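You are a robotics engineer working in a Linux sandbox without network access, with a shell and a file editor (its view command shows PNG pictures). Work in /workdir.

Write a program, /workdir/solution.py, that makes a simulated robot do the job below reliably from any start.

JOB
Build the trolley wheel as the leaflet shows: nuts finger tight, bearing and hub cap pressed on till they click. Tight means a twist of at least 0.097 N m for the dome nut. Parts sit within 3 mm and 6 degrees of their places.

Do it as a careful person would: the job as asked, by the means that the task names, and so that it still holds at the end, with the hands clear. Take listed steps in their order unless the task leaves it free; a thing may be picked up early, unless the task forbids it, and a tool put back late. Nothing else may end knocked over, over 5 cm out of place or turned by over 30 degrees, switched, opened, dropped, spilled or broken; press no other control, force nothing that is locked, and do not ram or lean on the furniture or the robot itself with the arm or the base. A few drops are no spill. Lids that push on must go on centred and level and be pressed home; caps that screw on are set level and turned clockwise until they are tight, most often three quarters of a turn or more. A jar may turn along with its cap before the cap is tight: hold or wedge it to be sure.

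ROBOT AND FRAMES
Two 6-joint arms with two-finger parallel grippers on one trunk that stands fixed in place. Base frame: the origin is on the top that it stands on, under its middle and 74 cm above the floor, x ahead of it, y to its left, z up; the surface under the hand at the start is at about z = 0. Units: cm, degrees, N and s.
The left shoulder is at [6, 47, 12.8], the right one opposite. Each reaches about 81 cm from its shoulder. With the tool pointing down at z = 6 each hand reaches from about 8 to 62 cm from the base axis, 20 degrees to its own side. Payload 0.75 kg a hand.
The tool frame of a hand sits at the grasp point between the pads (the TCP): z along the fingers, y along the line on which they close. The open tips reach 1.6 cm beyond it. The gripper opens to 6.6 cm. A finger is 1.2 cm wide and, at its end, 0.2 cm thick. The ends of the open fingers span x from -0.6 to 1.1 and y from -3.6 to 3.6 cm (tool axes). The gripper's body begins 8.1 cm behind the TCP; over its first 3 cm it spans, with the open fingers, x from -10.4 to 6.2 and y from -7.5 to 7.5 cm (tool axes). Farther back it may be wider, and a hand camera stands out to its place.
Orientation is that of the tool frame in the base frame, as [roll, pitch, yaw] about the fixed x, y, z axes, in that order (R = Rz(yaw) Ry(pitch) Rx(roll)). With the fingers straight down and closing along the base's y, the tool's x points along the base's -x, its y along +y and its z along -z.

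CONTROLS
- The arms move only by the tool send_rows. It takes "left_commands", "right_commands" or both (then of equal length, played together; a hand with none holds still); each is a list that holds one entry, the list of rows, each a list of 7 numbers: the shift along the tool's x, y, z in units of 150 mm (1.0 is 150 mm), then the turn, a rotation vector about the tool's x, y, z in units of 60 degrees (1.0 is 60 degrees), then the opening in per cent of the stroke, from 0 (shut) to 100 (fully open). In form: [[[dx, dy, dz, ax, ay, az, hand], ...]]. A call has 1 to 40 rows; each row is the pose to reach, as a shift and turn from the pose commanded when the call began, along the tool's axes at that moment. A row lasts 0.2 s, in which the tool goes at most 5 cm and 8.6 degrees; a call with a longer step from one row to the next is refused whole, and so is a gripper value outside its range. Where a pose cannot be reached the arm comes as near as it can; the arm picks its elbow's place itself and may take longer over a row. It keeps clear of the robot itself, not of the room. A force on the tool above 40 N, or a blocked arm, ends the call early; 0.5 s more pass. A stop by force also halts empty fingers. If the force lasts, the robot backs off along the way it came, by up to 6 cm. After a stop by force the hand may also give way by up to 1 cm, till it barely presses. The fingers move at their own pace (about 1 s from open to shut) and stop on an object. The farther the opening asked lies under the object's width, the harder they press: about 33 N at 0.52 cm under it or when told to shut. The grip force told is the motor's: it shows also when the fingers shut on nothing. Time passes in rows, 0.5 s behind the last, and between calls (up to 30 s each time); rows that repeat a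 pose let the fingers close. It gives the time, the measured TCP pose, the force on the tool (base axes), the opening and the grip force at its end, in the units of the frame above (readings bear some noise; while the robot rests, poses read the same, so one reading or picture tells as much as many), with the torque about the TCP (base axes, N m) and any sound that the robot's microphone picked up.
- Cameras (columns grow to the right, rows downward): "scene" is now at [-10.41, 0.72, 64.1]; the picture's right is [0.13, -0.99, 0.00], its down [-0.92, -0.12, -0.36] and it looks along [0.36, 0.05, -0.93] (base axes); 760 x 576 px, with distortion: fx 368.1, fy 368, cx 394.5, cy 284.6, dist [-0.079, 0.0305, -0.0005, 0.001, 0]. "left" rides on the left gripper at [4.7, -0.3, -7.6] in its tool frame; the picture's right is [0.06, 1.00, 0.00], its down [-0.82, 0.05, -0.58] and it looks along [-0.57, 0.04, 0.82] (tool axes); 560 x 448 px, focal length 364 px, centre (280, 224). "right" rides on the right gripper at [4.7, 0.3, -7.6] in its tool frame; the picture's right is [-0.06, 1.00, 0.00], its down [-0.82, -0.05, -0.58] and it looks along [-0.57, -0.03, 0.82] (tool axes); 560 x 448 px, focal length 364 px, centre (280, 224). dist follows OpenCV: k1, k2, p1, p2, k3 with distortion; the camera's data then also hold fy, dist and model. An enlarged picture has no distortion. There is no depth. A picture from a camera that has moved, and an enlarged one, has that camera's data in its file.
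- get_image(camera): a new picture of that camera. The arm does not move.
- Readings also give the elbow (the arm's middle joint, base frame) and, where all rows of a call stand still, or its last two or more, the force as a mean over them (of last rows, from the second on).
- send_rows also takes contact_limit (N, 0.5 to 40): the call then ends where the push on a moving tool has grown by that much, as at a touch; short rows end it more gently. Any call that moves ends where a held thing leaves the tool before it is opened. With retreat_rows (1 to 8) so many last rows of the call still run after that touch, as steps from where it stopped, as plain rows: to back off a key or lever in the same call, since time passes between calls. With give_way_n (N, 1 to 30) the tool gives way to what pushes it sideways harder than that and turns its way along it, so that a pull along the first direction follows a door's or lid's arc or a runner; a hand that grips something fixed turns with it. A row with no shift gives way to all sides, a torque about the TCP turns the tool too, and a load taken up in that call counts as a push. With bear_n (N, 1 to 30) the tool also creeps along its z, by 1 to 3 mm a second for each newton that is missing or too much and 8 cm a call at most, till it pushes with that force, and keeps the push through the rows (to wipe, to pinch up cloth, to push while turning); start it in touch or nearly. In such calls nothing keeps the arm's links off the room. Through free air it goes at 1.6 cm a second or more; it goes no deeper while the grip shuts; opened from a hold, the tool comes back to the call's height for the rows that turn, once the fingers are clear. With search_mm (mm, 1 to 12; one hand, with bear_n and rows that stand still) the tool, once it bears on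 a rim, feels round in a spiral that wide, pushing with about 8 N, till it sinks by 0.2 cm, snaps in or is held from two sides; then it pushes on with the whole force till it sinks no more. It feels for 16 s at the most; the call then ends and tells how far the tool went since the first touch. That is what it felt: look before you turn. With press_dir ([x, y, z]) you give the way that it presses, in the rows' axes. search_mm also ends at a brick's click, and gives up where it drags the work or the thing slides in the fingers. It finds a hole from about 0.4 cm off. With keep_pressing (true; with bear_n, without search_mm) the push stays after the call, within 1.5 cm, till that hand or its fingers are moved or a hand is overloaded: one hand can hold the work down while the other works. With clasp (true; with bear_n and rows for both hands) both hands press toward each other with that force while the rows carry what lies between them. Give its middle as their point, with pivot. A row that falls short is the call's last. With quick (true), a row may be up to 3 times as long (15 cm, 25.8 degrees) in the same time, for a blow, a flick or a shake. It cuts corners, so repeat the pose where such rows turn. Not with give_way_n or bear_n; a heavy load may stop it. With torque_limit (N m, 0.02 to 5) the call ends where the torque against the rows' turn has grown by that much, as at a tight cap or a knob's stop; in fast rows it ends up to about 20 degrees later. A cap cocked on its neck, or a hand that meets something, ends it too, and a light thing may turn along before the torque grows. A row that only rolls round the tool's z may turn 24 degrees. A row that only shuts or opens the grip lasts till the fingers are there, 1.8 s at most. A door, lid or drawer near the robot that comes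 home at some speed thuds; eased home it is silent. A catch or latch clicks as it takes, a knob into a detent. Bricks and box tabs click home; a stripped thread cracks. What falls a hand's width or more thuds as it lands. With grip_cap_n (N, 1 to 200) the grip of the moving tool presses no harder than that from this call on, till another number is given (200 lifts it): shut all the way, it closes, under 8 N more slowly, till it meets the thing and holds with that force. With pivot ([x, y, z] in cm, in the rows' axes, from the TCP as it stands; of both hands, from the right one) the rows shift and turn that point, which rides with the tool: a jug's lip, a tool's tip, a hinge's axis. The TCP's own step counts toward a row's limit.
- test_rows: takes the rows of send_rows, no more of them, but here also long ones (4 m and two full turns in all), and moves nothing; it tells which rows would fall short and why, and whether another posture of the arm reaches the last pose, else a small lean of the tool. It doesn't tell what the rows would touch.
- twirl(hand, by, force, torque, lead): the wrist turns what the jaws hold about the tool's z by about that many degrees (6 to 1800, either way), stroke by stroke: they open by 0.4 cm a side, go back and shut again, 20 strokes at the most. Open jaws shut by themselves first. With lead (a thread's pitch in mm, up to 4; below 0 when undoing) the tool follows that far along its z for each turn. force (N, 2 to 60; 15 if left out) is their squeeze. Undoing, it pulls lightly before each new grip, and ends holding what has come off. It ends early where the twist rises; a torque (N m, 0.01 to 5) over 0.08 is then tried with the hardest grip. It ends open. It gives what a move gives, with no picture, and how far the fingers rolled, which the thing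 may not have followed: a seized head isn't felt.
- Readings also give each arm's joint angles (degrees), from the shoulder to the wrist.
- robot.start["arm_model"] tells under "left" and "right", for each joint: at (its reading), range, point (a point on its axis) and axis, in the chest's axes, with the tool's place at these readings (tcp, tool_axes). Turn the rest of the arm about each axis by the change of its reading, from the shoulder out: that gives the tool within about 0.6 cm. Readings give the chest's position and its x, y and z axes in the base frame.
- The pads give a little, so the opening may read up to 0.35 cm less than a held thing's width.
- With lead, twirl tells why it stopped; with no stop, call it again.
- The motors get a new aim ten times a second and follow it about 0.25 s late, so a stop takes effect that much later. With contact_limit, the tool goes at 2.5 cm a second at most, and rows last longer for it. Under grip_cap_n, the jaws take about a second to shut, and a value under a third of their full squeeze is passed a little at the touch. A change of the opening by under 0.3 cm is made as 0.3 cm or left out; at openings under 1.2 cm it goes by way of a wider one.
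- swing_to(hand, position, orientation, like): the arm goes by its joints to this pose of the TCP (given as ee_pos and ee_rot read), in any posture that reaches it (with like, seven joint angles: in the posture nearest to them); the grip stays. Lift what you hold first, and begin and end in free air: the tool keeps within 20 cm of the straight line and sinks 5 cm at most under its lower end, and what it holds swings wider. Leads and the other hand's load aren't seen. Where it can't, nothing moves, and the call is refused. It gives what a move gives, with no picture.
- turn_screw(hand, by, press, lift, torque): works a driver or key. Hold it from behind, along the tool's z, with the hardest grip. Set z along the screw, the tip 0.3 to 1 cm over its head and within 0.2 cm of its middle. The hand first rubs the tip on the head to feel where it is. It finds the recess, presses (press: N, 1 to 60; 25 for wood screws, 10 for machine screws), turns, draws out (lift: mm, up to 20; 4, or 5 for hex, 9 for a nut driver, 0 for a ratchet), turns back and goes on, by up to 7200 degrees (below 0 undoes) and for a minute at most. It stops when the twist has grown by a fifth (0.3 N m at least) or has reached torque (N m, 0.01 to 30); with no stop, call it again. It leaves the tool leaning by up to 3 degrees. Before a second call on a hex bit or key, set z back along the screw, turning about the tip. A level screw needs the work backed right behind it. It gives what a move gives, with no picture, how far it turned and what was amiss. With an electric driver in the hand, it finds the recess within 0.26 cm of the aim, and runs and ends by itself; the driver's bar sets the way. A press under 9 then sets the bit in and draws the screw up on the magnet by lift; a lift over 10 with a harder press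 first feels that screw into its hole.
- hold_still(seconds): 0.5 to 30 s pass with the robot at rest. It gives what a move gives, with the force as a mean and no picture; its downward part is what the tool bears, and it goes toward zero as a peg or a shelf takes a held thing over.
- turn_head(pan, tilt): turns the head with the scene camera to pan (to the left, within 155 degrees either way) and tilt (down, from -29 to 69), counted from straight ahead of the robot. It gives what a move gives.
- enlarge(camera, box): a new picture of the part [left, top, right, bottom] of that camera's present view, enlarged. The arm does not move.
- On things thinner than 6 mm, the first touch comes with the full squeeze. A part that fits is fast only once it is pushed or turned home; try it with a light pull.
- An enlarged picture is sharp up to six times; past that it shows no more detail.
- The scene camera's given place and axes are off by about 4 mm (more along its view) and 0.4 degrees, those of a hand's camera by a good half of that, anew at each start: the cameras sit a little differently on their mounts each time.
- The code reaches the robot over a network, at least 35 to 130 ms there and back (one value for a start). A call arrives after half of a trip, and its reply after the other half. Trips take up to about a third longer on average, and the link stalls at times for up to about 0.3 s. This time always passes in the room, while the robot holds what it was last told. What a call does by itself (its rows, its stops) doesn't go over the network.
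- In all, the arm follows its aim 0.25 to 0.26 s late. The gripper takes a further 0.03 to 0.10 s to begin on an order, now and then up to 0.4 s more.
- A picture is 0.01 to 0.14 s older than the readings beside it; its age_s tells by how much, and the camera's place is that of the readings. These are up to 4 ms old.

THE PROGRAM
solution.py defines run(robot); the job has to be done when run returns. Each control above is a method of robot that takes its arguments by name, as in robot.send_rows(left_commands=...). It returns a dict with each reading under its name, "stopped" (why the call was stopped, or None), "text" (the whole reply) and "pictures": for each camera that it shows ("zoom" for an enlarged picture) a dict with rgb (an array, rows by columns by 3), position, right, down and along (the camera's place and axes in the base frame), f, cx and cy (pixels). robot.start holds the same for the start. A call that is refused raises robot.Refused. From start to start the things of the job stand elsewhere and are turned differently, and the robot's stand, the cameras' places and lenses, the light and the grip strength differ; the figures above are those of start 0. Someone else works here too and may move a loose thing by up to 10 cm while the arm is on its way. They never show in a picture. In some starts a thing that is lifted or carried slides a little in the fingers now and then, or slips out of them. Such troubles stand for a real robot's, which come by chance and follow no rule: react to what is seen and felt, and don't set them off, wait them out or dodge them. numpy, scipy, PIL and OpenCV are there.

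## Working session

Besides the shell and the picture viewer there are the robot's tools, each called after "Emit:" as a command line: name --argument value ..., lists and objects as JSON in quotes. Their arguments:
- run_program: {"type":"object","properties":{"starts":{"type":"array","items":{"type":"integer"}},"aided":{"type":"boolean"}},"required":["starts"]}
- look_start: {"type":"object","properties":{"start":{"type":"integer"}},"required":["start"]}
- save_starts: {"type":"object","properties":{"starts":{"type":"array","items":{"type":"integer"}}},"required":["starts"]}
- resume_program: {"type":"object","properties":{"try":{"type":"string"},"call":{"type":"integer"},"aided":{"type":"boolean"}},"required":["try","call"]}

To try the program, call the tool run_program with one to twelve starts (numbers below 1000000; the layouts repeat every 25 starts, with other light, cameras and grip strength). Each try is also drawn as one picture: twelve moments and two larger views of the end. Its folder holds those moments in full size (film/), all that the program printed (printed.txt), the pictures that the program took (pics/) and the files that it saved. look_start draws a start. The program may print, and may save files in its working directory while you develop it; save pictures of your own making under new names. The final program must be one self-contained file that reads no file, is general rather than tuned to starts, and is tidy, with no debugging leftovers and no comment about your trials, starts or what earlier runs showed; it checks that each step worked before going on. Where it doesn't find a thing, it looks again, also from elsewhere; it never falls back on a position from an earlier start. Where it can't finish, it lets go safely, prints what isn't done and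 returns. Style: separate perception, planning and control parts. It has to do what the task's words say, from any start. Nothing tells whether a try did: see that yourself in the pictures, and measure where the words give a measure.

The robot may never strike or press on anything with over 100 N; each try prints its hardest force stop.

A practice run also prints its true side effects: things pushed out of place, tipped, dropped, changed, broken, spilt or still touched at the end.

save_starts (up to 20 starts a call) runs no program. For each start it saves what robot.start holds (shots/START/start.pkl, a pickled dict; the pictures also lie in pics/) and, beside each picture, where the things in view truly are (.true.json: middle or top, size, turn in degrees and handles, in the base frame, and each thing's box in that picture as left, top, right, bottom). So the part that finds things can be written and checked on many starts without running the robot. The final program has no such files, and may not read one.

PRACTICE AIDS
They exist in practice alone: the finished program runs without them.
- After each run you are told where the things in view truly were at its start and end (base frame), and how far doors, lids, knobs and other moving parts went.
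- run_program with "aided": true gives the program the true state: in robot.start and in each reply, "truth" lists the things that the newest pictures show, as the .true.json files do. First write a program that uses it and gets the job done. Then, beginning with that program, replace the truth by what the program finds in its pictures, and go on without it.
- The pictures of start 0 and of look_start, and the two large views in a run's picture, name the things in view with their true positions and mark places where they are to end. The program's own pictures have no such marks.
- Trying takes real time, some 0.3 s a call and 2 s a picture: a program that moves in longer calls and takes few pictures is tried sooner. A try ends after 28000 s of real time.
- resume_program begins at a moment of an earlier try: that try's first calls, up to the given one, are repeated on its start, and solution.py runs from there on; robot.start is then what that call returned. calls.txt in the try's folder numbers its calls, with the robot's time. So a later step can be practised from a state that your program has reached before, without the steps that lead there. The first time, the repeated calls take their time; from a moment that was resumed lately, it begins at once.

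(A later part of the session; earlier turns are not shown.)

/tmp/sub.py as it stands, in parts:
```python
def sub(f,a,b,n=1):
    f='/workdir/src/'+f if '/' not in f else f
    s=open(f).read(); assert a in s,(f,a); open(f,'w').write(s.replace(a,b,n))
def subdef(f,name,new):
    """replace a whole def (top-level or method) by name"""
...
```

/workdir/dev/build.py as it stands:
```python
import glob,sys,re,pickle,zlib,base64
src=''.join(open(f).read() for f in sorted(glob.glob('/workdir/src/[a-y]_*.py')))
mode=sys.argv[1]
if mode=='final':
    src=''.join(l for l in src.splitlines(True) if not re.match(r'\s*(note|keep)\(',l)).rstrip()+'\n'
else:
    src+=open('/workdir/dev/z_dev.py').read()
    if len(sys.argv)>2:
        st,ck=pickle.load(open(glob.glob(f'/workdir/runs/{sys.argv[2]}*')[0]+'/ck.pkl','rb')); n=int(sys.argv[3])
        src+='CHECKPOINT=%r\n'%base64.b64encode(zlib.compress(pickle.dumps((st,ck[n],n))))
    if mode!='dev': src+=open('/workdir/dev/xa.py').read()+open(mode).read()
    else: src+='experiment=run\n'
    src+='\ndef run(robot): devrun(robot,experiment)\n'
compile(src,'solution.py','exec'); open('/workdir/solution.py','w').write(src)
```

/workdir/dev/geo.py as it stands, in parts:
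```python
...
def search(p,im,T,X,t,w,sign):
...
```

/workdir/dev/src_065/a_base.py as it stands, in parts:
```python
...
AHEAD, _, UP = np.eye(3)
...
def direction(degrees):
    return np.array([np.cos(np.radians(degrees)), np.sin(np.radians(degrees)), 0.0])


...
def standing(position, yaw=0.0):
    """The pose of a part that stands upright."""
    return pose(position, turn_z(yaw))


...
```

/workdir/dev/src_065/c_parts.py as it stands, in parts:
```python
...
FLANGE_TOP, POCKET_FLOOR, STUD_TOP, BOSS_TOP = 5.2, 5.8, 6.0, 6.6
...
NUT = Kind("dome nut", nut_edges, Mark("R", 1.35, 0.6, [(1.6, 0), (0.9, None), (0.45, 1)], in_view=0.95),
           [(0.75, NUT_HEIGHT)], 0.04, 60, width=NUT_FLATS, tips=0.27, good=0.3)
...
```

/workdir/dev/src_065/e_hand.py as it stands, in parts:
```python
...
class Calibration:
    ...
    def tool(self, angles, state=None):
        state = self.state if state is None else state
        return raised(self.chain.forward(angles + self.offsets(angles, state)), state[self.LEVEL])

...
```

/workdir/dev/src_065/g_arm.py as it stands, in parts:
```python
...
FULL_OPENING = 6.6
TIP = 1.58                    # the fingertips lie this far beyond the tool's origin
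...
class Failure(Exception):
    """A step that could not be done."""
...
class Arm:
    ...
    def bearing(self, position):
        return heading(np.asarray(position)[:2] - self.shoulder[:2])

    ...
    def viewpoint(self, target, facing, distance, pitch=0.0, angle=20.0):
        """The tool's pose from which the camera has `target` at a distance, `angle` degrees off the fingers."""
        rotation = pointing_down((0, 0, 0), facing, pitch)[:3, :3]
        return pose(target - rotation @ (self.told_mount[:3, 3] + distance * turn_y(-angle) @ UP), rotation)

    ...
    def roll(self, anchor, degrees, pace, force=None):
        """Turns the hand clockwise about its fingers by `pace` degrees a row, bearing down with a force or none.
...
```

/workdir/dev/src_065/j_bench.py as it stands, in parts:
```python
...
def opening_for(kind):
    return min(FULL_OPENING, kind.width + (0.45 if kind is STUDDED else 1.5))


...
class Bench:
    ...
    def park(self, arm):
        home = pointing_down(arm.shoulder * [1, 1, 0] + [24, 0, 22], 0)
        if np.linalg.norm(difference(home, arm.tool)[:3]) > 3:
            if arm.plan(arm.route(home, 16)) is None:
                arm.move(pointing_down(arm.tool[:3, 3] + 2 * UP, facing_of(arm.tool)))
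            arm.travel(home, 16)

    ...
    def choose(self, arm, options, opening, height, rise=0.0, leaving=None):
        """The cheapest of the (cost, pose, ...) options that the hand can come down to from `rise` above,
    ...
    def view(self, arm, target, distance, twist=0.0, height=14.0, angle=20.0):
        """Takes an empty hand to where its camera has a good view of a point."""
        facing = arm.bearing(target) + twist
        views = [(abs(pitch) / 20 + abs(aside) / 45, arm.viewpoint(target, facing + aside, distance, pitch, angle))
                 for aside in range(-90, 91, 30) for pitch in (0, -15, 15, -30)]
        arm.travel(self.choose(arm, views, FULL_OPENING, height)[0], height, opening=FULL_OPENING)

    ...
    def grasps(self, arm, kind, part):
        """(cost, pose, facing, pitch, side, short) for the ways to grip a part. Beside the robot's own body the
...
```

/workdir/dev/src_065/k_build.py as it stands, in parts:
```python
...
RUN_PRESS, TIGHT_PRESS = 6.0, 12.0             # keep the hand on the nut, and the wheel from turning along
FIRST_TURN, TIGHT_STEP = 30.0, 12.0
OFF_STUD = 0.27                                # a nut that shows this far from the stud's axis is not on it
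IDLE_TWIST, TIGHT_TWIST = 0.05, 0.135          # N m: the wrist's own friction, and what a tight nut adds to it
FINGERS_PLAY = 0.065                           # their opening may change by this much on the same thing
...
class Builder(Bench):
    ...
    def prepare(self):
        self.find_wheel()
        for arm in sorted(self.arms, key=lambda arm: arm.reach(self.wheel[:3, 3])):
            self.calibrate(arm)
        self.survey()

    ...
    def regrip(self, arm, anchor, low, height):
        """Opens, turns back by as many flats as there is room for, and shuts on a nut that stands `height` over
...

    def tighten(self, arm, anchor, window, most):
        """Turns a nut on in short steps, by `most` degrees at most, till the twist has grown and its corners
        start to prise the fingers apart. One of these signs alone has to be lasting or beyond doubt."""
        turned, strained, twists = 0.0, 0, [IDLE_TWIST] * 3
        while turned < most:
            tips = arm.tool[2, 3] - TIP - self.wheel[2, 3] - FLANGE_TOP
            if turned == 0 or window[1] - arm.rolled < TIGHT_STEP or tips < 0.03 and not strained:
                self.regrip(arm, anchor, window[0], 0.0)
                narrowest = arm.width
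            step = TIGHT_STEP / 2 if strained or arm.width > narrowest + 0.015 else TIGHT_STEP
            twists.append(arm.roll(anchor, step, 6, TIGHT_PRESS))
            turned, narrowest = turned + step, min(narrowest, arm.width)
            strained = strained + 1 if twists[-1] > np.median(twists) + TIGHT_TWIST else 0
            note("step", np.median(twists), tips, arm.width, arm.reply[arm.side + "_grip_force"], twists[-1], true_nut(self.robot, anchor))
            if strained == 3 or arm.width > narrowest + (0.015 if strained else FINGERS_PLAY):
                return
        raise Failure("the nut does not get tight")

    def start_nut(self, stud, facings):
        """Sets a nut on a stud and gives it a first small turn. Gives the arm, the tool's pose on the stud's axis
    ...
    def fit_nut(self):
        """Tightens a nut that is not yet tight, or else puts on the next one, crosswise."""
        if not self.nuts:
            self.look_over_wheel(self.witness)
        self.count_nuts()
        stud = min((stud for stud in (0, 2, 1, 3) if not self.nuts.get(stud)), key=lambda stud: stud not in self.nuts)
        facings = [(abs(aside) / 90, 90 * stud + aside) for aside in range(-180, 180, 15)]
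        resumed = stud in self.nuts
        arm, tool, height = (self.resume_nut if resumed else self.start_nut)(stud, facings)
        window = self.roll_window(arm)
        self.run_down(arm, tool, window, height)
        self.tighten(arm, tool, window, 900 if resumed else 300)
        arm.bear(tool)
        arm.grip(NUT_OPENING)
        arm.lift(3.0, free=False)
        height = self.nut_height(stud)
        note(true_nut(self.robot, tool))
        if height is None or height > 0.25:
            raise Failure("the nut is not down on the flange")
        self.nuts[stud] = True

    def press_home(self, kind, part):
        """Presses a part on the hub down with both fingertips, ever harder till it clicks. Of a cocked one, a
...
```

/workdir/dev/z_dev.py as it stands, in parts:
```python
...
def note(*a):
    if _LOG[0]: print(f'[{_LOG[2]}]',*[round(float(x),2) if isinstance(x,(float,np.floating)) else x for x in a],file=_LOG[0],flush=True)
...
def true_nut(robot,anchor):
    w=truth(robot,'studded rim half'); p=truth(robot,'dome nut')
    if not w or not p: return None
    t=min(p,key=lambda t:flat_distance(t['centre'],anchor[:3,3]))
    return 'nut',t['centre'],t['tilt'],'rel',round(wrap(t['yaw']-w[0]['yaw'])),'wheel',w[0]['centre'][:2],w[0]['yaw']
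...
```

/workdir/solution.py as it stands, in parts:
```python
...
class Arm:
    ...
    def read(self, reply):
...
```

```bash
cd /workdir && cat > /tmp/e.py <<'E'
import sys; sys.path.insert(0,'dev')
from sub import sub, subdef
subdef('src/k_build.py','tighten','''    def tighten(self, arm, anchor, window, most):
        """Turns a nut on in short steps, by `most` degrees at most, till the twist has grown and its corners
        start to prise the fingers apart. One of these signs alone has to be lasting or beyond doubt."""
        turned, strained, prised, twists = 0.0, 0, False, [IDLE_TWIST] * 3
        while turned < most:
            tips = arm.tool[2, 3] - TIP - self.wheel[2, 3] - FLANGE_TOP
            if turned == 0 or window[1] - arm.rolled < TIGHT_STEP or tips < 0.03 and not (strained or prised):
                self.regrip(arm, anchor, window[0], 0.0)
                narrowest = arm.width
            step = TIGHT_STEP / 2 if strained or prised else TIGHT_STEP
            twists.append(arm.roll(anchor, step, 6, TIGHT_PRESS))
            strained = strained + 1 if twists[-1] > np.median(twists) + TIGHT_TWIST else 0
            prised = abs(arm.width - narrowest) > 0.015
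            note("step", np.median(twists), tips, arm.width, arm.reply[arm.side + "_grip_force"], twists[-1], true_nut(self.robot, anchor))
            if strained and prised or strained == 3 or arm.width > narrowest + FINGERS_PLAY:
                return
            turned, narrowest = turned + step, min(narrowest, arm.width)
        raise Failure("the nut does not get tight")
''')
sub('src/k_build.py','0.05, 0.135 ','0.05, 0.145 ')
E
python3 /tmp/e.py; W=150 dev/n.sh 065_start363 | grep -E "spotted|locate (lying|dome)|FAIL|=====|grabbed" | head -150
```

```text
[0] ===== finding the parts
[5] spotted studded half 0.98 [ 28.15 -20.17 2.6 ]
[5] spotted studded half 0.98 [20.51 -2.91 2.6 ]
[44] spotted tyre 0.87 [16.55 26.52 4. ]
[44] spotted outer half 0.98 [ 28.15 -20.17 2.6 ]
[44] spotted hub cap 0.98 [ 8.71 -20.67 1.4 ]
[44] spotted bearing 0.8 [ 15.18 -20.59 0.8 ]
[44] spotted spacer tube 0.83 [ 36.68 -34.82 5.8 ]
[44] spotted dome nut 0.89 [ -1.04 -20.16 1.35]
[44] spotted dome nut 0.88 [ 10.82 -36.24 1.35]
[44] spotted dome nut 0.88 [ 8.56 -10.2 1.35]
[44] spotted dome nut 0.87 [ 16.64 -32.13 1.35]
[44] ===== the studded half
[44] ===== the tyre
[56] grabbed tyre [ 0.33 -7.42 3.93] 5.1
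[80] ===== the outer half
[91] grabbed outer half [0.29 0. 4.46] 3.36
[111] ===== the dome nuts
[146] locate lying dome nut 0.39 26 [ 17.08 -31.97 -0.23] 179.21 0.01
[147] locate dome nut 0.84 70 [ 17.56 -32.01 0.06] -3.31 0.07
[150] locate dome nut 0.72 60 [ 17.51 -32.04 0.21] 56.54 0.15
[154] grabbed dome nut [0.02 0. 1.82] 1.23
[245] ===== the dome nuts
[248] locate lying dome nut 0.27 18 [ -0.3 -19.73 -0. ] -174.99 0.0
[249] locate dome nut 0.39 36 [ 0.08 -19.68 -0.05] 50.8 0.03
[252] locate dome nut 0.55 46 [ 0.08 -19.76 0.18] 52.84 0.15
[258] grabbed dome nut [0.05 0. 1.95] 1.23
[343] ===== the dome nuts
[346] locate lying dome nut 0.35 23 [ 9.03 -10.02 0.23] 172.89 0.0
[347] locate dome nut 0.77 73 [ 9.61 -10.02 0.13] 29.62 0.05
[350] locate dome nut 0.77 64 [ 9.59 -10.05 0.13] 89.71 0.15
[356] grabbed dome nut [0.01 0. 1.82] 1.2
[428] ===== the dome nuts
[446] spotted hub cap 0.98 [ 8.71 -20.67 1.4 ]
[446] spotted bearing 0.8 [ 15.18 -20.61 0.8 ]
[446] spotted spacer tube 0.83 [ 36.68 -34.82 5.8 ]
[446] spotted dome nut 0.87 [ 10.82 -36.24 1.35]
[503] spotted hub cap 0.99 [ 10.05 -20.64 1.4 ]
[503] spotted bearing 0.8 [ 16.34 -20.4 0.8 ]
[503] spotted spacer tube 0.81 [ 37.68 -34.86 5.8 ]
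[532] spotted hub cap 0.99 [ 10.05 -20.49 1.4 ]
[532] spotted bearing 0.79 [ 16.41 -20.32 0.8 ]
[552] spotted hub cap 0.91 [ 10.35 -20.67 1.4 ]
[552] spotted bearing 0.76 [ 16.27 -20.53 0.8 ]
[552] spotted spacer tube 0.79 [ 37.5 -34.95 5.8 ]
[579] spotted hub cap 0.8 [ 10.42 -20.05 1.4 ]
[579] spotted bearing 0.8 [ 16.26 -20.41 0.8 ]
[579] spotted spacer tube 0.82 [ 37.55 -34.86 5.8 ]
[613] spotted hub cap 0.95 [ 9.95 -20.6 1.4 ]
[613] spotted bearing 0.77 [ 16.19 -20.24 0.8 ]
[613] spotted spacer tube 0.82 [ 37.5 -34.82 5.8 ]
[613] spotted dome nut 0.8 [ 11.62 -35.8 1.35]
[640] FAILURE no dome nut was found
[662] spotted hub cap 0.98 [ 8.71 -20.67 1.4 ]
[662] spotted bearing 0.8 [ 15.18 -20.61 0.8 ]
[662] spotted spacer tube 0.83 [ 36.68 -34.82 5.8 ]
[662] spotted dome nut 0.87 [ 10.82 -36.24 1.35]
[719] spotted hub cap 0.99 [ 10.05 -20.64 1.4 ]
[719] spotted bearing 0.79 [ 16.34 -20.4 0.8 ]
[719] spotted spacer tube 0.81 [ 37.68 -34.86 5.8 ]
[748] spotted hub cap 0.99 [ 10.05 -20.49 1.4 ]
[748] spotted bearing 0.81 [ 16.41 -20.31 0.8 ]
[768] spotted hub cap 0.87 [ 10.49 -20.82 1.4 ]
[768] spotted bearing 0.78 [ 16.27 -20.53 0.8 ]
[768] spotted spacer tube 0.79 [ 37.55 -34.91 5.8 ]
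[795] spotted hub cap 0.85 [ 10.27 -20.05 1.4 ]
[795] spotted bearing 0.8 [ 16.26 -20.4 0.8 ]
[795] spotted spacer tube 0.82 [ 37.55 -34.86 5.8 ]
[825] spotted hub cap 0.98 [ 9.95 -20.6 1.4 ]
[825] spotted spacer tube 0.78 [ 37.91 -34.86 5.8 ]
[825] spotted dome nut 0.83 [ 11.84 -35.95 1.35]
[852] FAILURE no dome nut was found
[873] spotted hub cap 0.98 [ 8.71 -20.67 1.4 ]
[873] spotted bearing 0.8 [ 15.18 -20.61 0.8 ]
[873] spotted spacer tube 0.83 [ 36.68 -34.82 5.8 ]
[873] spotted dome nut 0.87 [ 10.82 -36.24 1.35]
[931] spotted hub cap 0.99 [ 10.05 -20.64 1.4 ]
[931] spotted bearing 0.79 [ 16.28 -20.45 0.8 ]
[931] spotted spacer tube 0.81 [ 37.64 -34.91 5.8 ]
[960] spotted hub cap 0.98 [ 10.05 -20.49 1.4 ]
[960] spotted bearing 0.79 [ 16.4 -20.31 0.8 ]
[980] spotted hub cap 0.92 [ 10.35 -20.67 1.4 ]
[980] spotted bearing 0.8 [ 16.27 -20.53 0.8 ]
[980] spotted spacer tube 0.79 [ 37.55 -34.91 5.8 ]
[1007] spotted hub cap 0.83 [ 10.27 -20.05 1.4 ]
[1007] spotted bearing 0.8 [ 16.26 -20.41 0.8 ]
[1007] spotted spacer tube 0.82 [ 37.55 -34.91 5.8 ]
[1039] spotted hub cap 0.96 [ 9.98 -20.56 1.4 ]
[1039] spotted dome nut 0.82 [ 11.62 -35.8 1.35]
[1044] locate lying dome nut 0.29 19 [ 11.98 -35.9 0.04] -18.34 0.0
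[1045] locate dome nut 0.5 34 [ 11.72 -35.94 -0.1 ] 2.23 0.0
[1051] locate dome nut 0.62 53 [ 11.69 -35.79 0.13] 4.13 0.03
[1056] grabbed dome nut [-0.03 0. 1.79] 1.2
[1072] locate lying dome nut 0.39 26 [ 19.64 -25.92 -0.1 ] 178.45 0.0
[1073] locate dome nut 0.75 62 [ 20.14 -25.97 0.06] -4.01 0.05
[1076] locate dome nut 0.66 55 [ 20.08 -25.99 0.13] -4.1 0.09
[1084] grabbed dome nut [0.01 0. 1.88] 1.2
[1188] ===== the spacer tube
[1198] grabbed spacer tube [0.34 0. 5.08] 1.26
[1232] ===== the bearing
[1250] grabbed bearing [0.28 0. 1.93] 2.46
[1306] ===== the hub cap
[1316] grabbed hub cap [0.29 0. 2.06] 3.89
```

```bash
cd /workdir && W=260 dev/n.sh 065_start363 111 147; echo ...; W=260 dev/n.sh 065_start363 446 485; echo ...; W=260 dev/n.sh 065_start363 613 640;echo ...; W=260 dev/n.sh 065_start363 1039 1058; sed -n 112,146p runs/065_start363/calls.txt | awk '{print $4}' | uniq -c; sed -n 447,485p runs/065_start363/calls.txt | awk '{print $4}' | uniq -c;  sed -n 614,640p runs/065_start363/calls.txt | awk '{print $4}' | uniq -c; cat src/h_room.py; sed -n 1,53p src/f_kin.py
```

```text
[111] locate wheel 0.87 252 [21.02 -3.47 -0.02] 11.57 0.72
[111] seated wheel [[-0.01 0.01 1. ]
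[111] ===== the dome nuts
[114] chose 0.0 [20.09 -6.83 17.93] 0.37 0.0
[117] locate wheel 0.89 262 [22.32 -3.65 0.11] 11.75 0.28
[144] chose 0.01 [ 16.05 -33.42 9.97] 0.94 0.0
[146] locate lying dome nut 0.39 26 [ 17.08 -31.97 -0.23] 179.21 0.01
[147] locate dome nut 0.84 70 [ 17.56 -32.01 0.06] -3.31 0.07
...
[446] spotted hub cap 0.98 [ 8.71 -20.67 1.4 ]
[446] spotted bearing 0.8 [ 15.18 -20.61 0.8 ]
[446] spotted spacer tube 0.83 [ 36.68 -34.82 5.8 ]
[446] spotted dome nut 0.87 [ 10.82 -36.24 1.35]
[473] chose 0.01 [13.9 32. 32.94] -1.24 0.0
...
[613] spotted hub cap 0.95 [ 9.95 -20.6 1.4 ]
[613] spotted bearing 0.77 [ 16.19 -20.24 0.8 ]
[613] spotted spacer tube 0.82 [ 37.5 -34.82 5.8 ]
[613] spotted dome nut 0.8 [ 11.62 -35.8 1.35]
[640] FAILURE no dome nut was found
...
[1039] spotted hub cap 0.96 [ 9.98 -20.56 1.4 ]
[1039] spotted dome nut 0.82 [ 11.62 -35.8 1.35]
[1041] chose 0.76 [ 12.32 -35.03 10.03] 1.17 15.0
[1044] locate lying dome nut 0.29 19 [ 11.98 -35.9 0.04] -18.34 0.0
[1045] locate dome nut 0.5 34 [ 11.72 -35.94 -0.1 ] 2.23 0.0
[1049] chose 4.83 [ 12.81 -33.84 1.59] 0.0 35.0
[1051] locate dome nut 0.62 53 [ 11.69 -35.79 0.13] 4.13 0.03
[1056] grabbed dome nut [-0.03 0. 1.79] 1.2
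      2 send_rows
      1 test_rows
      2 send_rows
      1 enlarge
     27 test_rows
      1 send_rows
      1 enlarge
     27 test_rows
      2 send_rows
      1 get_image
      9 enlarge
     27 test_rows
# ======================================================================================
# Planning: room for the hand
# ======================================================================================
# Upright cylinders round the robot's mast (x, y, radius, bottom, top), an arm's base (radius, bottom, top)
# and the block that the spacer tube stands on (radius, top).
MAST_POSTS = [(0, 0, 6.0, 0, 5.0), (0, 0, 4.7, 0, 10.0),
              *((2 - 0.3 * z, 0, 3.8, z - 3, z + 3) for z in range(12, 45, 5))]
BASE_POSTS = [(10.5, 0, 2.0), (6.5, 0, 15.0)]
BLOCK_POSTS = [(4.2, 1.8), (1.3, 3.2)]


def hand_points(opening):
    """Points on the outside of the hand and on the camera's line of sight, in the tool's frame."""
    points = [(1.5, 0, -1.5), (3.0, 0, -4.5)]
    for z, back, front, thick in ((TIP, -0.2, 0.8, 0.2), (0.5, -0.5, 1.1, 0.7), (-0.6, -0.9, 1.4, 1.15),
                                  (-2.0, -1.4, 1.8, 1.8), (-4.1, -2.2, 2.3, 2.7)):
        points += [(x, side * (opening / 2 + y), z) for x in (back, front) for y in (0, thick) for side in (-1, 1)]
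    for z in (-7.6, -11.0):
        points += [(x, y, z) for x in (-3, 3) for y in (-7.5, -4, 0, 4, 7.5)]
        points += [(x, y, z) for x in (-10.4, -7, 6.2) for y in (-2, 2)]
    return np.r_[points, 4.5 * spokes(8) - 15 * UP, 4.5 * spokes(8) - 20 * UP]


def crowding(tool, opening, posts):
    """A cost for how far the hand reaches into things, or towards the table's long edges, where the leaflet stands."""
    points = apply(tool, hand_points(opening))
    beyond = (np.abs(points[:, 0] - 13) - 20 - 0.3 * points[:, 2])[np.abs(points[:, 1]) < 37]
    return 10 * max(0.0, -clearance(points, posts)) + 0.5 * beyond.max(initial=0.0)


# ======================================================================================
# Control: an arm's kinematics
# ======================================================================================
class Chain:
    """The six joints of an arm. Angles are in radians."""

    def __init__(self, model, chest):
        self.used = [k for k, axis in enumerate(model["axis"]) if np.linalg.norm(axis) > 0.5]
        self.zero = np.radians(model["at"])[self.used]
        self.low, self.high = np.radians(model["range"])[self.used].T
        self.points = apply(chest, np.array(model["point"])[self.used])
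        axes = np.array(model["axis"])[self.used] @ chest[:3, :3].T
        self.axes = axes / np.linalg.norm(axes, axis=1, keepdims=True)
        u, _, v = np.linalg.svd(np.transpose(model["tool_axes"]))
        self.tool = chest @ pose(model["tcp"], u @ v)

    def frames(self, angles):
        """The tool's pose, and the joints' points and axes."""
        moved, points, axes = np.eye(4), [], []
        for point, axis, rotation in zip(self.points, self.axes, turn(self.axes * (angles - self.zero)[:, None])):
            points.append(moved[:3, :3] @ point + moved[:3, 3])
            axes.append(moved[:3, :3] @ axis)
            moved = moved @ pose(point - rotation @ point, rotation)
        return moved @ self.tool, np.array(points), np.array(axes)

    def forward(self, angles):
        return self.frames(angles)[0]

    def jacobian(self, angles):
        tool, points, axes = self.frames(angles)
        return np.c_[np.cross(axes, tool[:3, 3] - points), axes].T

    def wrist_bend(self, tool):
        """The degrees between forearm and fingers with the tool at a pose."""
        shoulder, elbow, wrist = self.points[[1, 2, 4]]
        span = apply(tool @ inverse(self.tool), wrist) - shoulder
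        upper, fore, far = np.linalg.norm([elbow - shoulder, wrist - elbow, span], axis=1)
        dip = np.arccos(np.clip((fore ** 2 + far ** 2 - upper ** 2) / (2 * fore * far), -1, 1))
        return float(np.degrees(np.arccos(tool[:3, 2] @ turn(dip * unit(np.cross(UP, span))) @ unit(span))))

    def solve(self, goal, angles):
        """The angles near the given ones that put the tool at `goal`; None if there are none."""
        scale = np.array([1, 1, 1, 20, 20, 20])
        for _ in range(60):
            miss = difference(goal, self.forward(angles)) * scale
            if np.abs(miss).max() < 1e-3:
                return angles
            slope = self.jacobian(angles) * scale[:, None]
            step = np.linalg.solve(slope.T @ slope + 0.05 * np.eye(6), slope.T @ miss)
            angles = angles + step / max(1.0, np.abs(step).max() / 0.4)
        return None
```

```bash
cd /workdir && cat > /tmp/e.py <<'E'
import sys; sys.path.insert(0,'dev')
from sub import sub, subdef
sub('src/j_bench.py','''for aside in range(-90, 91, 30) for pitch in (0, -15, 15, -30)]''','''for aside in range(-90, 91, 30) for pitch in (0, -15, 15, -30, 30, 45)]''')
E
python3 /tmp/e.py; cat > dev/x21.py <<'E'
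def experiment(robot):
    b=Builder(robot); b.prepare()
    b.spots={k:[] for k in b.spots}
    for arm in b.arms: b.park(arm)
    arm=b.arms[1]
    pts=[np.r_[arm.shoulder[:2],0]+r*direction(a) for a in (0,30,60,90,120,140) for r in (10.5,12)]+[r*direction(a) for a in (-45,-90,-120) for r in (7,)]
    for p in pts:
        target=p+0.9*UP; facing=arm.bearing(target); out=[]
        views=[(abs(pitch)/20+abs(aside)/45,arm.viewpoint(target,facing+aside,17.75,pitch,20),aside,pitch) for aside in range(-90,91,30) for pitch in (0,-15,15,-30,30,45)]
        try: out.append(b.choose(arm,views,FULL_OPENING,14)[1:])
        except Failure: out.append('noview')
        try: out.append(np.round(b.choose(arm,b.grasps(arm,NUT,standing(p,10)),opening_for(NUT),11,3.5,p)[1:]).tolist())
        except Failure: out.append('nograsp')
        print(p.round(1),out)
E
python3 dev/build.py dev/x21.py; W=150 dev/n.sh 065_start364 | grep -E "spotted|locate (lying|dome)|FAIL|=====|grabbed" | sed -n 8,70p; W=220 dev/n.sh 065_start366 545 600
```

```text
[44] spotted spacer tube 0.75 [ 26.95 -34.36 5.8 ]
[44] spotted dome nut 0.9 [ 8.93 -36.05 1.35]
[44] spotted dome nut 0.88 [ 6.89 -30.96 1.35]
[44] spotted dome nut 0.87 [ -1.95 -19.25 1.35]
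[44] spotted dome nut 0.85 [ 1.55 -7.07 1.35]
[44] ===== the studded half
[60] grabbed studded half [0.28 0. 3.46] 5.15
[67] ===== the tyre
[81] grabbed tyre [ 0.37 -7.42 3.91] 5.15
[104] ===== the outer half
[115] grabbed outer half [0.29 0. 4.47] 3.36
[149] ===== the dome nuts
[184] locate lying dome nut 0.35 23 [ 6.61 -31.04 -0.08] -17.21 0.0
[185] locate dome nut 0.66 55 [ 6.31 -30.93 -0. ] 38.75 0.04
[193] locate dome nut 0.6 53 [ 6.35 -31.06 0.1 ] 39.63 0.11
[201] grabbed dome nut [-0.07 0. 1.81] 1.23
[216] locate lying dome nut 0.44 29 [ 16.11 -24.02 -0.02] -19.11 0.0
[217] locate dome nut 0.78 65 [ 15.89 -23.97 0.09] 6.1 0.02
[220] locate dome nut 0.73 61 [ 15.89 -24.05 0.14] 6.23 0.09
[232] grabbed dome nut [0.03 0. 1.82] 1.2
[340] ===== the dome nuts
[343] locate lying dome nut 0.44 29 [ -1.95 -19.18 -0.08] -10.22 0.01
[344] locate dome nut 0.67 61 [ -2.27 -19.14 0. ] 16.16 0.02
[347] locate dome nut 0.72 60 [ -2.29 -19.13 -0.13] 15.78 0.13
[351] grabbed dome nut [0.01 0. 1.81] 1.23
[449] ===== the dome nuts
[452] locate lying dome nut 0.52 34 [ 1.4 -7.02 0.02] 82.36 0.03
[452] locate dome nut 0.88 79 [ 1.46 -7.06 -0.07] 18.29 0.03
[453] locate dome nut 0.88 79 [ 1.49 -7.01 -0.14] 18.3 0.02
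[456] locate dome nut 0.73 59 [ 1.69 -6.97 -0.03] 18.31 0.17
[461] grabbed dome nut [0.99 0. 1.78] 1.23
[477] locate lying dome nut 0.33 22 [ 12.25 -14.12 -0.04] -21.3 0.0
[478] locate dome nut 0.7 63 [ 11.89 -13.93 -0.05] 49.91 0.01
[481] locate dome nut 0.72 59 [ 11.85 -13.97 0.14] 49.92 0.15
[493] grabbed dome nut [0.02 0. 1.74] 1.2
[577] ===== the dome nuts
[595] spotted hub cap 0.96 [ 11.4 -28.78 1.4 ]
[595] spotted bearing 0.81 [ 8.83 -20.43 0.8 ]
[595] spotted spacer tube 0.75 [ 26.95 -34.36 5.8 ]
[595] spotted dome nut 0.89 [ 8.93 -36.05 1.35]
[651] spotted hub cap 0.99 [ 10.96 -28.64 1.4 ]
[651] spotted bearing 0.8 [ 8.54 -20.02 0.8 ]
[651] spotted spacer tube 0.78 [ 25.95 -34.59 5.8 ]
[680] spotted hub cap 0.99 [ 10.89 -29.15 1.4 ]
[680] spotted bearing 0.81 [ 8.53 -20.54 0.8 ]
[700] spotted spacer tube 0.83 [ 26.41 -34.18 5.8 ]
[762] spotted hub cap 0.97 [ 11.55 -28.45 1.4 ]
[762] spotted bearing 0.77 [ 8.94 -19.59 0.8 ]
[762] spotted spacer tube 0.74 [ 26.45 -34.23 5.8 ]
[762] spotted dome nut 0.78 [ 8.42 -35.29 1.35]
[767] locate lying dome nut 0.38 25 [ 8.58 -35.83 0. ] 5.09 0.0
[768] locate dome nut 0.59 40 [ 8.3 -35.9 -0.15] 31.53 0.01
[771] locate dome nut 0.57 49 [ 8.34 -35.95 -0.12] 30.92 0.13
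[776] grabbed dome nut [-0.1 0. 1.75] 1.23
[791] locate lying dome nut 0.39 26 [ 17.85 -26.28 -0.2 ] -97.31 0.01
[792] locate dome nut 0.76 63 [ 17.9 -26.02 -0.06] -2.93 0.04
[795] locate dome nut 0.76 63 [ 17.87 -26.11 0.22] -2.95 0.17
[799] grabbed dome nut [0.03 0. 1.8 ] 1.2
[913] ===== the spacer tube
[927] grabbed spacer tube [0.32 0. 5.06] 1.29
[954] ===== the bearing
[968] grabbed bearing [0.32 0. 1.86] 2.49
[1018] ===== the hub cap
[546] locate spacer tube 0.84 93 [ 19.96 -37.52 0.94] -0.0 0.12
[547] chose 0.0 [ 20.2 -37.36 6.18] 0.0 0.0
[549] locate spacer tube 0.81 89 [ 19.92 -37.54 1.08] 0.0 0.1
[557] grabbed spacer tube [0.29 0. 5.04] 1.3
[559] chose 0.0 [16.41 0.92 11.19] -0.24 0.0
[560] TEXT send_rows [stopped in row 4 (right hand): the held thing left the tool; the commanded pose is now the measured one]
[560] force [0.6, 0.8, -0.5] [[ 0.15 -3.91 5.37 -0.13 -3.09 0.25]
[560] FAILURE the right arm was stopped: stopped in row 4 (right hand): the held thing left the tool; the commanded pose is now the measured one
[565] chose 0.0 [15.87 -2.83 17.98] 0.34 0.0
[568] locate wheel 0.92 231 [16.38 0.65 0.02] 122.48 0.19
[586] spotted hub cap 0.97 [ 9.58 -25.62 1.4 ]
[586] spotted bearing 0.75 [ 7.99 -16.96 0.8 ]
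[586] spotted spacer tube 0.83 [ 20.41 -37.68 5.8 ]
[587] chose 0.01 [ 18.62 -39.15 15.1 ] 1.03 0.0
[589] locate spacer tube 0.84 93 [ 19.95 -37.48 0.88] -0.0 0.05
[590] chose 0.0 [ 20.17 -37.33 6.18] 0.0 0.0
[592] locate spacer tube 0.85 94 [ 19.85 -37.54 1.06] 0.0 0.1
[598] grabbed spacer tube [0.32 0. 5.19] 1.3
[600] chose 0.99 [16.09 0.76 11.36] 89.44 0.0
```

Emit:
run_program --starts '[363]' --aided true

```text
start 363: the program ran to its end; ended at 88 s after 379 calls; force stops 0; side effects: none; picture: runs/066_start363/film.png
truly, at the start (base frame, cm): studded rim half middle [21.4, -3.0, 3.0], turned -77.0 degrees; trolley tyre middle [16.9, 27.3, 2.5], turned -120.0 degrees; outer rim half middle [28.4, -20.0, 2.0], turned -49.0 degrees; spacer tube middle [36.7, -34.4, 3.4], turned -101.0 degrees; dome nut middle [8.8, -9.9, 0.9], turned -90.0 degrees; dome nut middle [-0.7, -19.7, 0.9], turned -127.0 degrees; dome nut middle [16.8, -31.8, 0.9], turned -63.0 degrees; dome nut middle [11.0, -35.8, 0.9], turned -116.0 degrees; wheel bearing middle [15.3, -20.2, 0.4], turned -125.0 degrees; hub cap middle [9.0, -20.4, 0.7], turned -121.0 degrees; peg block middle [36.7, -34.4, 1.2], turned -101.0 degrees
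truly, at the end (base frame, cm): studded rim half middle [21.4, -3.0, 3.0], turned -77.0 degrees; trolley tyre middle [16.9, 27.3, 2.5], turned -120.0 degrees; outer rim half middle [28.4, -20.0, 2.0], turned -49.0 degrees; spacer tube middle [36.7, -34.4, 3.4], turned -101.0 degrees; dome nut middle [8.8, -9.9, 0.9], turned -90.0 degrees; dome nut middle [-0.7, -19.7, 0.9], turned -127.0 degrees; dome nut middle [16.8, -31.8, 0.9], turned -63.0 degrees; dome nut middle [11.0, -35.8, 0.9], turned -116.0 degrees; wheel bearing middle [15.3, -20.2, 0.4], turned -125.0 degrees; hub cap middle [9.0, -20.4, 0.7], turned -121.0 degrees; peg block middle [36.7, -34.4, 1.2], turned -101.0 degrees
[ 16.5 -47.    0. ] [(0, 30), 'nograsp']
[ 18. -47.   0.] [(0, 30), [0.0, 35.0, 0.0, 2.0]]
[ 15.1 -41.7   0. ] [(0, 30), 'nograsp']
[ 16.4 -41.    0. ] [(0, 30), [30.0, 35.0, 0.0, 2.0]]
[ 11.2 -37.9   0. ] [(0, 30), 'nograsp']
[ 12.  -36.6   0. ] [(0, 30), [60.0, 35.0, 0.0, 2.0]]
[  6.  -36.5   0. ] [(0, 30), [90.0, 35.0, 0.0, 2.0]]
[  6. -35.   0.] [(0, 15), [90.0, 35.0, 0.0, 2.0]]
[  0.7 -37.9   0. ] [(0, 30), 'nograsp']
[ -0.  -36.6   0. ] [(0, 30), [460.0, 35.0, 0.0, 2.0]]
[ -2.1 -40.2   0. ] [(-30, 45), 'nograsp']
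[ -3.2 -39.3   0. ] [(-30, 30), 'nograsp']
[ 4.9 -4.9  0. ] [(0, -15), [310.0, 15.0, 0.0, 0.0]]
[ 0. -7.  0.] [(0, -30), [119.0, -35.0, 0.0, 2.0]]
[-3.5 -6.1  0. ] [(0, -30), [443.0, -35.0, 0.0, 2.0]]
```

```bash
cd /workdir && python3 dev/build.py final && python3 dev/lint.py && wc solution.py && python3 - <<'E'
import ast,re
src=open('solution.py').read()
t=ast.parse(src)
# unused local variables
for fn in ast.walk(t):
    if isinstance(fn,ast.FunctionDef):
        st={n.id for n in ast.walk(fn) if isinstance(n,ast.Name) and isinstance(n.ctx,ast.Store)}
        ld={n.id for n in ast.walk(fn) if isinstance(n,ast.Name) and isinstance(n.ctx,ast.Load)}
        args={a.arg for a in fn.args.args}
        u=(st|args)-ld-{'_','self'}
        if u: print(fn.name,u)
print([l for l in src.splitlines() if re.search(r'start [0-9]|run [0-9]|trial|truth|debug|TODO|earlier',l)])
E
sed -n 1,125p solution.py
```

```text
undefined ['contextlib']
['    def in_the_open(self, position):', '        places = [self.in_the_open(end[:3, 3]) for end in ends]', '            place = self.in_the_open(place)']
  2185  13704 111406 solution.py
bearing_edges {'eye'}
tube_top_edges {'eye'}
['    earlier kind is passed over."""']
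"""Builds the trolley wheel: tyre, outer rim half, four dome nuts, spacer tube, bearing, hub cap.

Lengths are in cm. A pose is a 4 x 4 matrix. The file has four parts: geometry, perception,
control and planning.
"""
import contextlib
import re

import cv2
import numpy as np
from scipy.spatial.transform import Rotation

# ======================================================================================
# Geometry
# ======================================================================================
AHEAD, _, UP = np.eye(3)


def unit(vector):
    return vector / np.linalg.norm(vector)


def pose(position=(0, 0, 0), rotation=None):
    result = np.eye(4)
    result[:3, 3] = position
    if rotation is not None:
        result[:3, :3] = rotation
    return result


def turn(rotvec):
    return Rotation.from_rotvec(rotvec).as_matrix()


def turn_z(degrees):
    return turn([0, 0, np.radians(degrees)])


def turn_y(degrees):
    return turn([0, np.radians(degrees), 0])


def rotvec_of(rotation):
    return Rotation.from_matrix(rotation).as_rotvec()


def inverse(frame):
    return pose(-frame[:3, :3].T @ frame[:3, 3], frame[:3, :3].T)


def apply(frame, points):
    return np.asarray(points, float) @ frame[:3, :3].T + frame[:3, 3]


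def nudge(step):
    """The pose for a small step: a shift followed by a rotation vector in radians."""
    return pose(step[:3], turn(step[3:]))


def difference(goal, now):
    """The shift and rotation vector from one pose to another, in the axes they are given in."""
    return np.r_[goal[:3, 3] - now[:3, 3], rotvec_of(goal[:3, :3] @ now[:3, :3].T)]


def raised(frame, height):
    return pose([0, 0, height]) @ frame


def heading(vector):
    return float(np.degrees(np.arctan2(vector[1], vector[0])))


def direction(degrees):
    return np.array([np.cos(np.radians(degrees)), np.sin(np.radians(degrees)), 0.0])


def wrap(angle, period=360.0):
    return (angle + period / 2) % period - period / 2


def yaw_of(frame):
    return heading(frame[:3, 0])


def tilt_of(frame):
    return float(np.degrees(np.arccos(min(1.0, abs(frame[2, 2])))))


def flat_distance(a, b):
    return float(np.hypot(a[0] - b[0], a[1] - b[1]))


def standing(position, yaw=0.0):
    """The pose of a part that stands upright."""
    return pose(position, turn_z(yaw))


def pointing_down(position, facing, pitch=0.0):
    """The pose of a tool with its fingers down and its camera looking towards `facing`."""
    return pose(position, turn_z(facing) @ turn_y(pitch) @ np.diag([-1.0, 1.0, -1.0]))


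def facing_of(tool):
    return heading(tool[:3, 1]) - 90.0


def spokes(count):
    angle = (np.arange(count) + 0.5) * 2 * np.pi / count
    return np.c_[np.cos(angle), np.sin(angle), np.zeros(count)]


def along_rays(points, eye, height):
    """Where the rays from `eye` through the points pass a height."""
    share = (height - eye[2]) / np.minimum(points[..., 2:] - eye[2], -1.0)
    return eye + (points - eye) * share


def clearance(points, posts):
    """How far points stay outside upright cylinders (x, y, radius, bottom, top); below zero is inside one."""
    x, y, radius, bottom, top = np.array(posts, float).T[:, :, None]
    aside = np.hypot(points[:, 0] - x, points[:, 1] - y) - radius
    return float(np.maximum(aside, np.maximum(points[:, 2] - top, bottom - points[:, 2])).min())


# ======================================================================================
```

```bash
cd /workdir && cat > /tmp/e.py <<'E'
import sys; sys.path.insert(0,'dev')
from sub import sub, subdef
sub('src/k_build.py','''        start to prise the fingers apart. One of these signs alone has to be lasting or beyond doubt."""''','''        start to prise the fingers apart. One of these signs alone has to be lasting or beyond doubt.
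        Gives the greatest twist that the nut has taken."""''')
sub('src/k_build.py','''arm.width > narrowest + FINGERS_PLAY:
                return
''','''arm.width > narrowest + FINGERS_PLAY:
                return max(twists) - np.median(twists)
''')
sub('src/k_build.py','''        self.tighten(arm, tool, window, 900''','''        twist = self.tighten(arm, tool, window, 900''')
sub('src/k_build.py','''        self.nuts[stud] = True
''','''        self.nuts[stud] = True
        print("Dome nut %d is tightened with about %.2f N m." % (sum(self.nuts.values()), twist))
''')
E
python3 /tmp/e.py && python3 dev/build.py final && python3 dev/lint.py && grep -n "def tighten" -A20 solution.py && grep -n "def fit_nut" -A22 solution.py && cp solution.py dev/final_v2.py
```

```text
undefined ['contextlib']
['    def in_the_open(self, position):', '        places = [self.in_the_open(end[:3, 3]) for end in ends]', '            place = self.in_the_open(place)']
2015:    def tighten(self, arm, anchor, window, most):
2016-        """Turns a nut on in short steps, by `most` degrees at most, till the twist has grown and its corners
2017-        start to prise the fingers apart. One of these signs alone has to be lasting or beyond doubt.
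2018-        Gives the greatest twist that the nut has taken."""
2019-        turned, strained, prised, twists = 0.0, 0, False, [IDLE_TWIST] * 3
2020-        while turned < most:
2021-            tips = arm.tool[2, 3] - TIP - self.wheel[2, 3] - FLANGE_TOP
2022-            if turned == 0 or window[1] - arm.rolled < TIGHT_STEP or tips < 0.03 and not (strained or prised):
2023-                self.regrip(arm, anchor, window[0], 0.0)
2024-                narrowest = arm.width
2025-            step = TIGHT_STEP / 2 if strained or prised else TIGHT_STEP
2026-            twists.append(arm.roll(anchor, step, 6, TIGHT_PRESS))
2027-            strained = strained + 1 if twists[-1] > np.median(twists) + TIGHT_TWIST else 0
2028-            prised = abs(arm.width - narrowest) > 0.015
2029-            if strained and prised or strained == 3 or arm.width > narrowest + FINGERS_PLAY:
2030-                return max(twists) - np.median(twists)
2031-            turned, narrowest = turned + step, min(narrowest, arm.width)
2032-        raise Failure("the nut does not get tight")
2033-
2034-    def start_nut(self, stud, facings):
2035-        """Sets a nut on a stud and gives it a first small turn. Gives the arm, the tool's pose on the stud's axis
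2070:    def fit_nut(self):
2071-        """Tightens a nut that is not yet tight, or else puts on the next one, crosswise."""
2072-        if not self.nuts:
2073-            self.look_over_wheel(self.witness)
2074-        self.count_nuts()
2075-        stud = min((stud for stud in (0, 2, 1, 3) if not self.nuts.get(stud)), key=lambda stud: stud not in self.nuts)
2076-        facings = [(abs(aside) / 90, 90 * stud + aside) for aside in range(-180, 180, 15)]
2077-        resumed = stud in self.nuts
2078-        arm, tool, height = (self.resume_nut if resumed else self.start_nut)(stud, facings)
2079-        window = self.roll_window(arm)
2080-        self.run_down(arm, tool, window, height)
2081-        twist = self.tighten(arm, tool, window, 900 if resumed else 300)
2082-        arm.bear(tool)
2083-        arm.grip(NUT_OPENING)
2084-        arm.lift(3.0, free=False)
2085-        height = self.nut_height(stud)
2086-        if height is None or height > 0.25:
2087-            raise Failure("the nut is not down on the flange")
2088-        self.nuts[stud] = True
2089-        print("Dome nut %d is tightened with about %.2f N m." % (sum(self.nuts.values()), twist))
2090-
2091-    def press_home(self, kind, part):
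2092-        """Presses a part on the hub down with both fingertips, ever harder till it clicks. Of a cocked one, a
```

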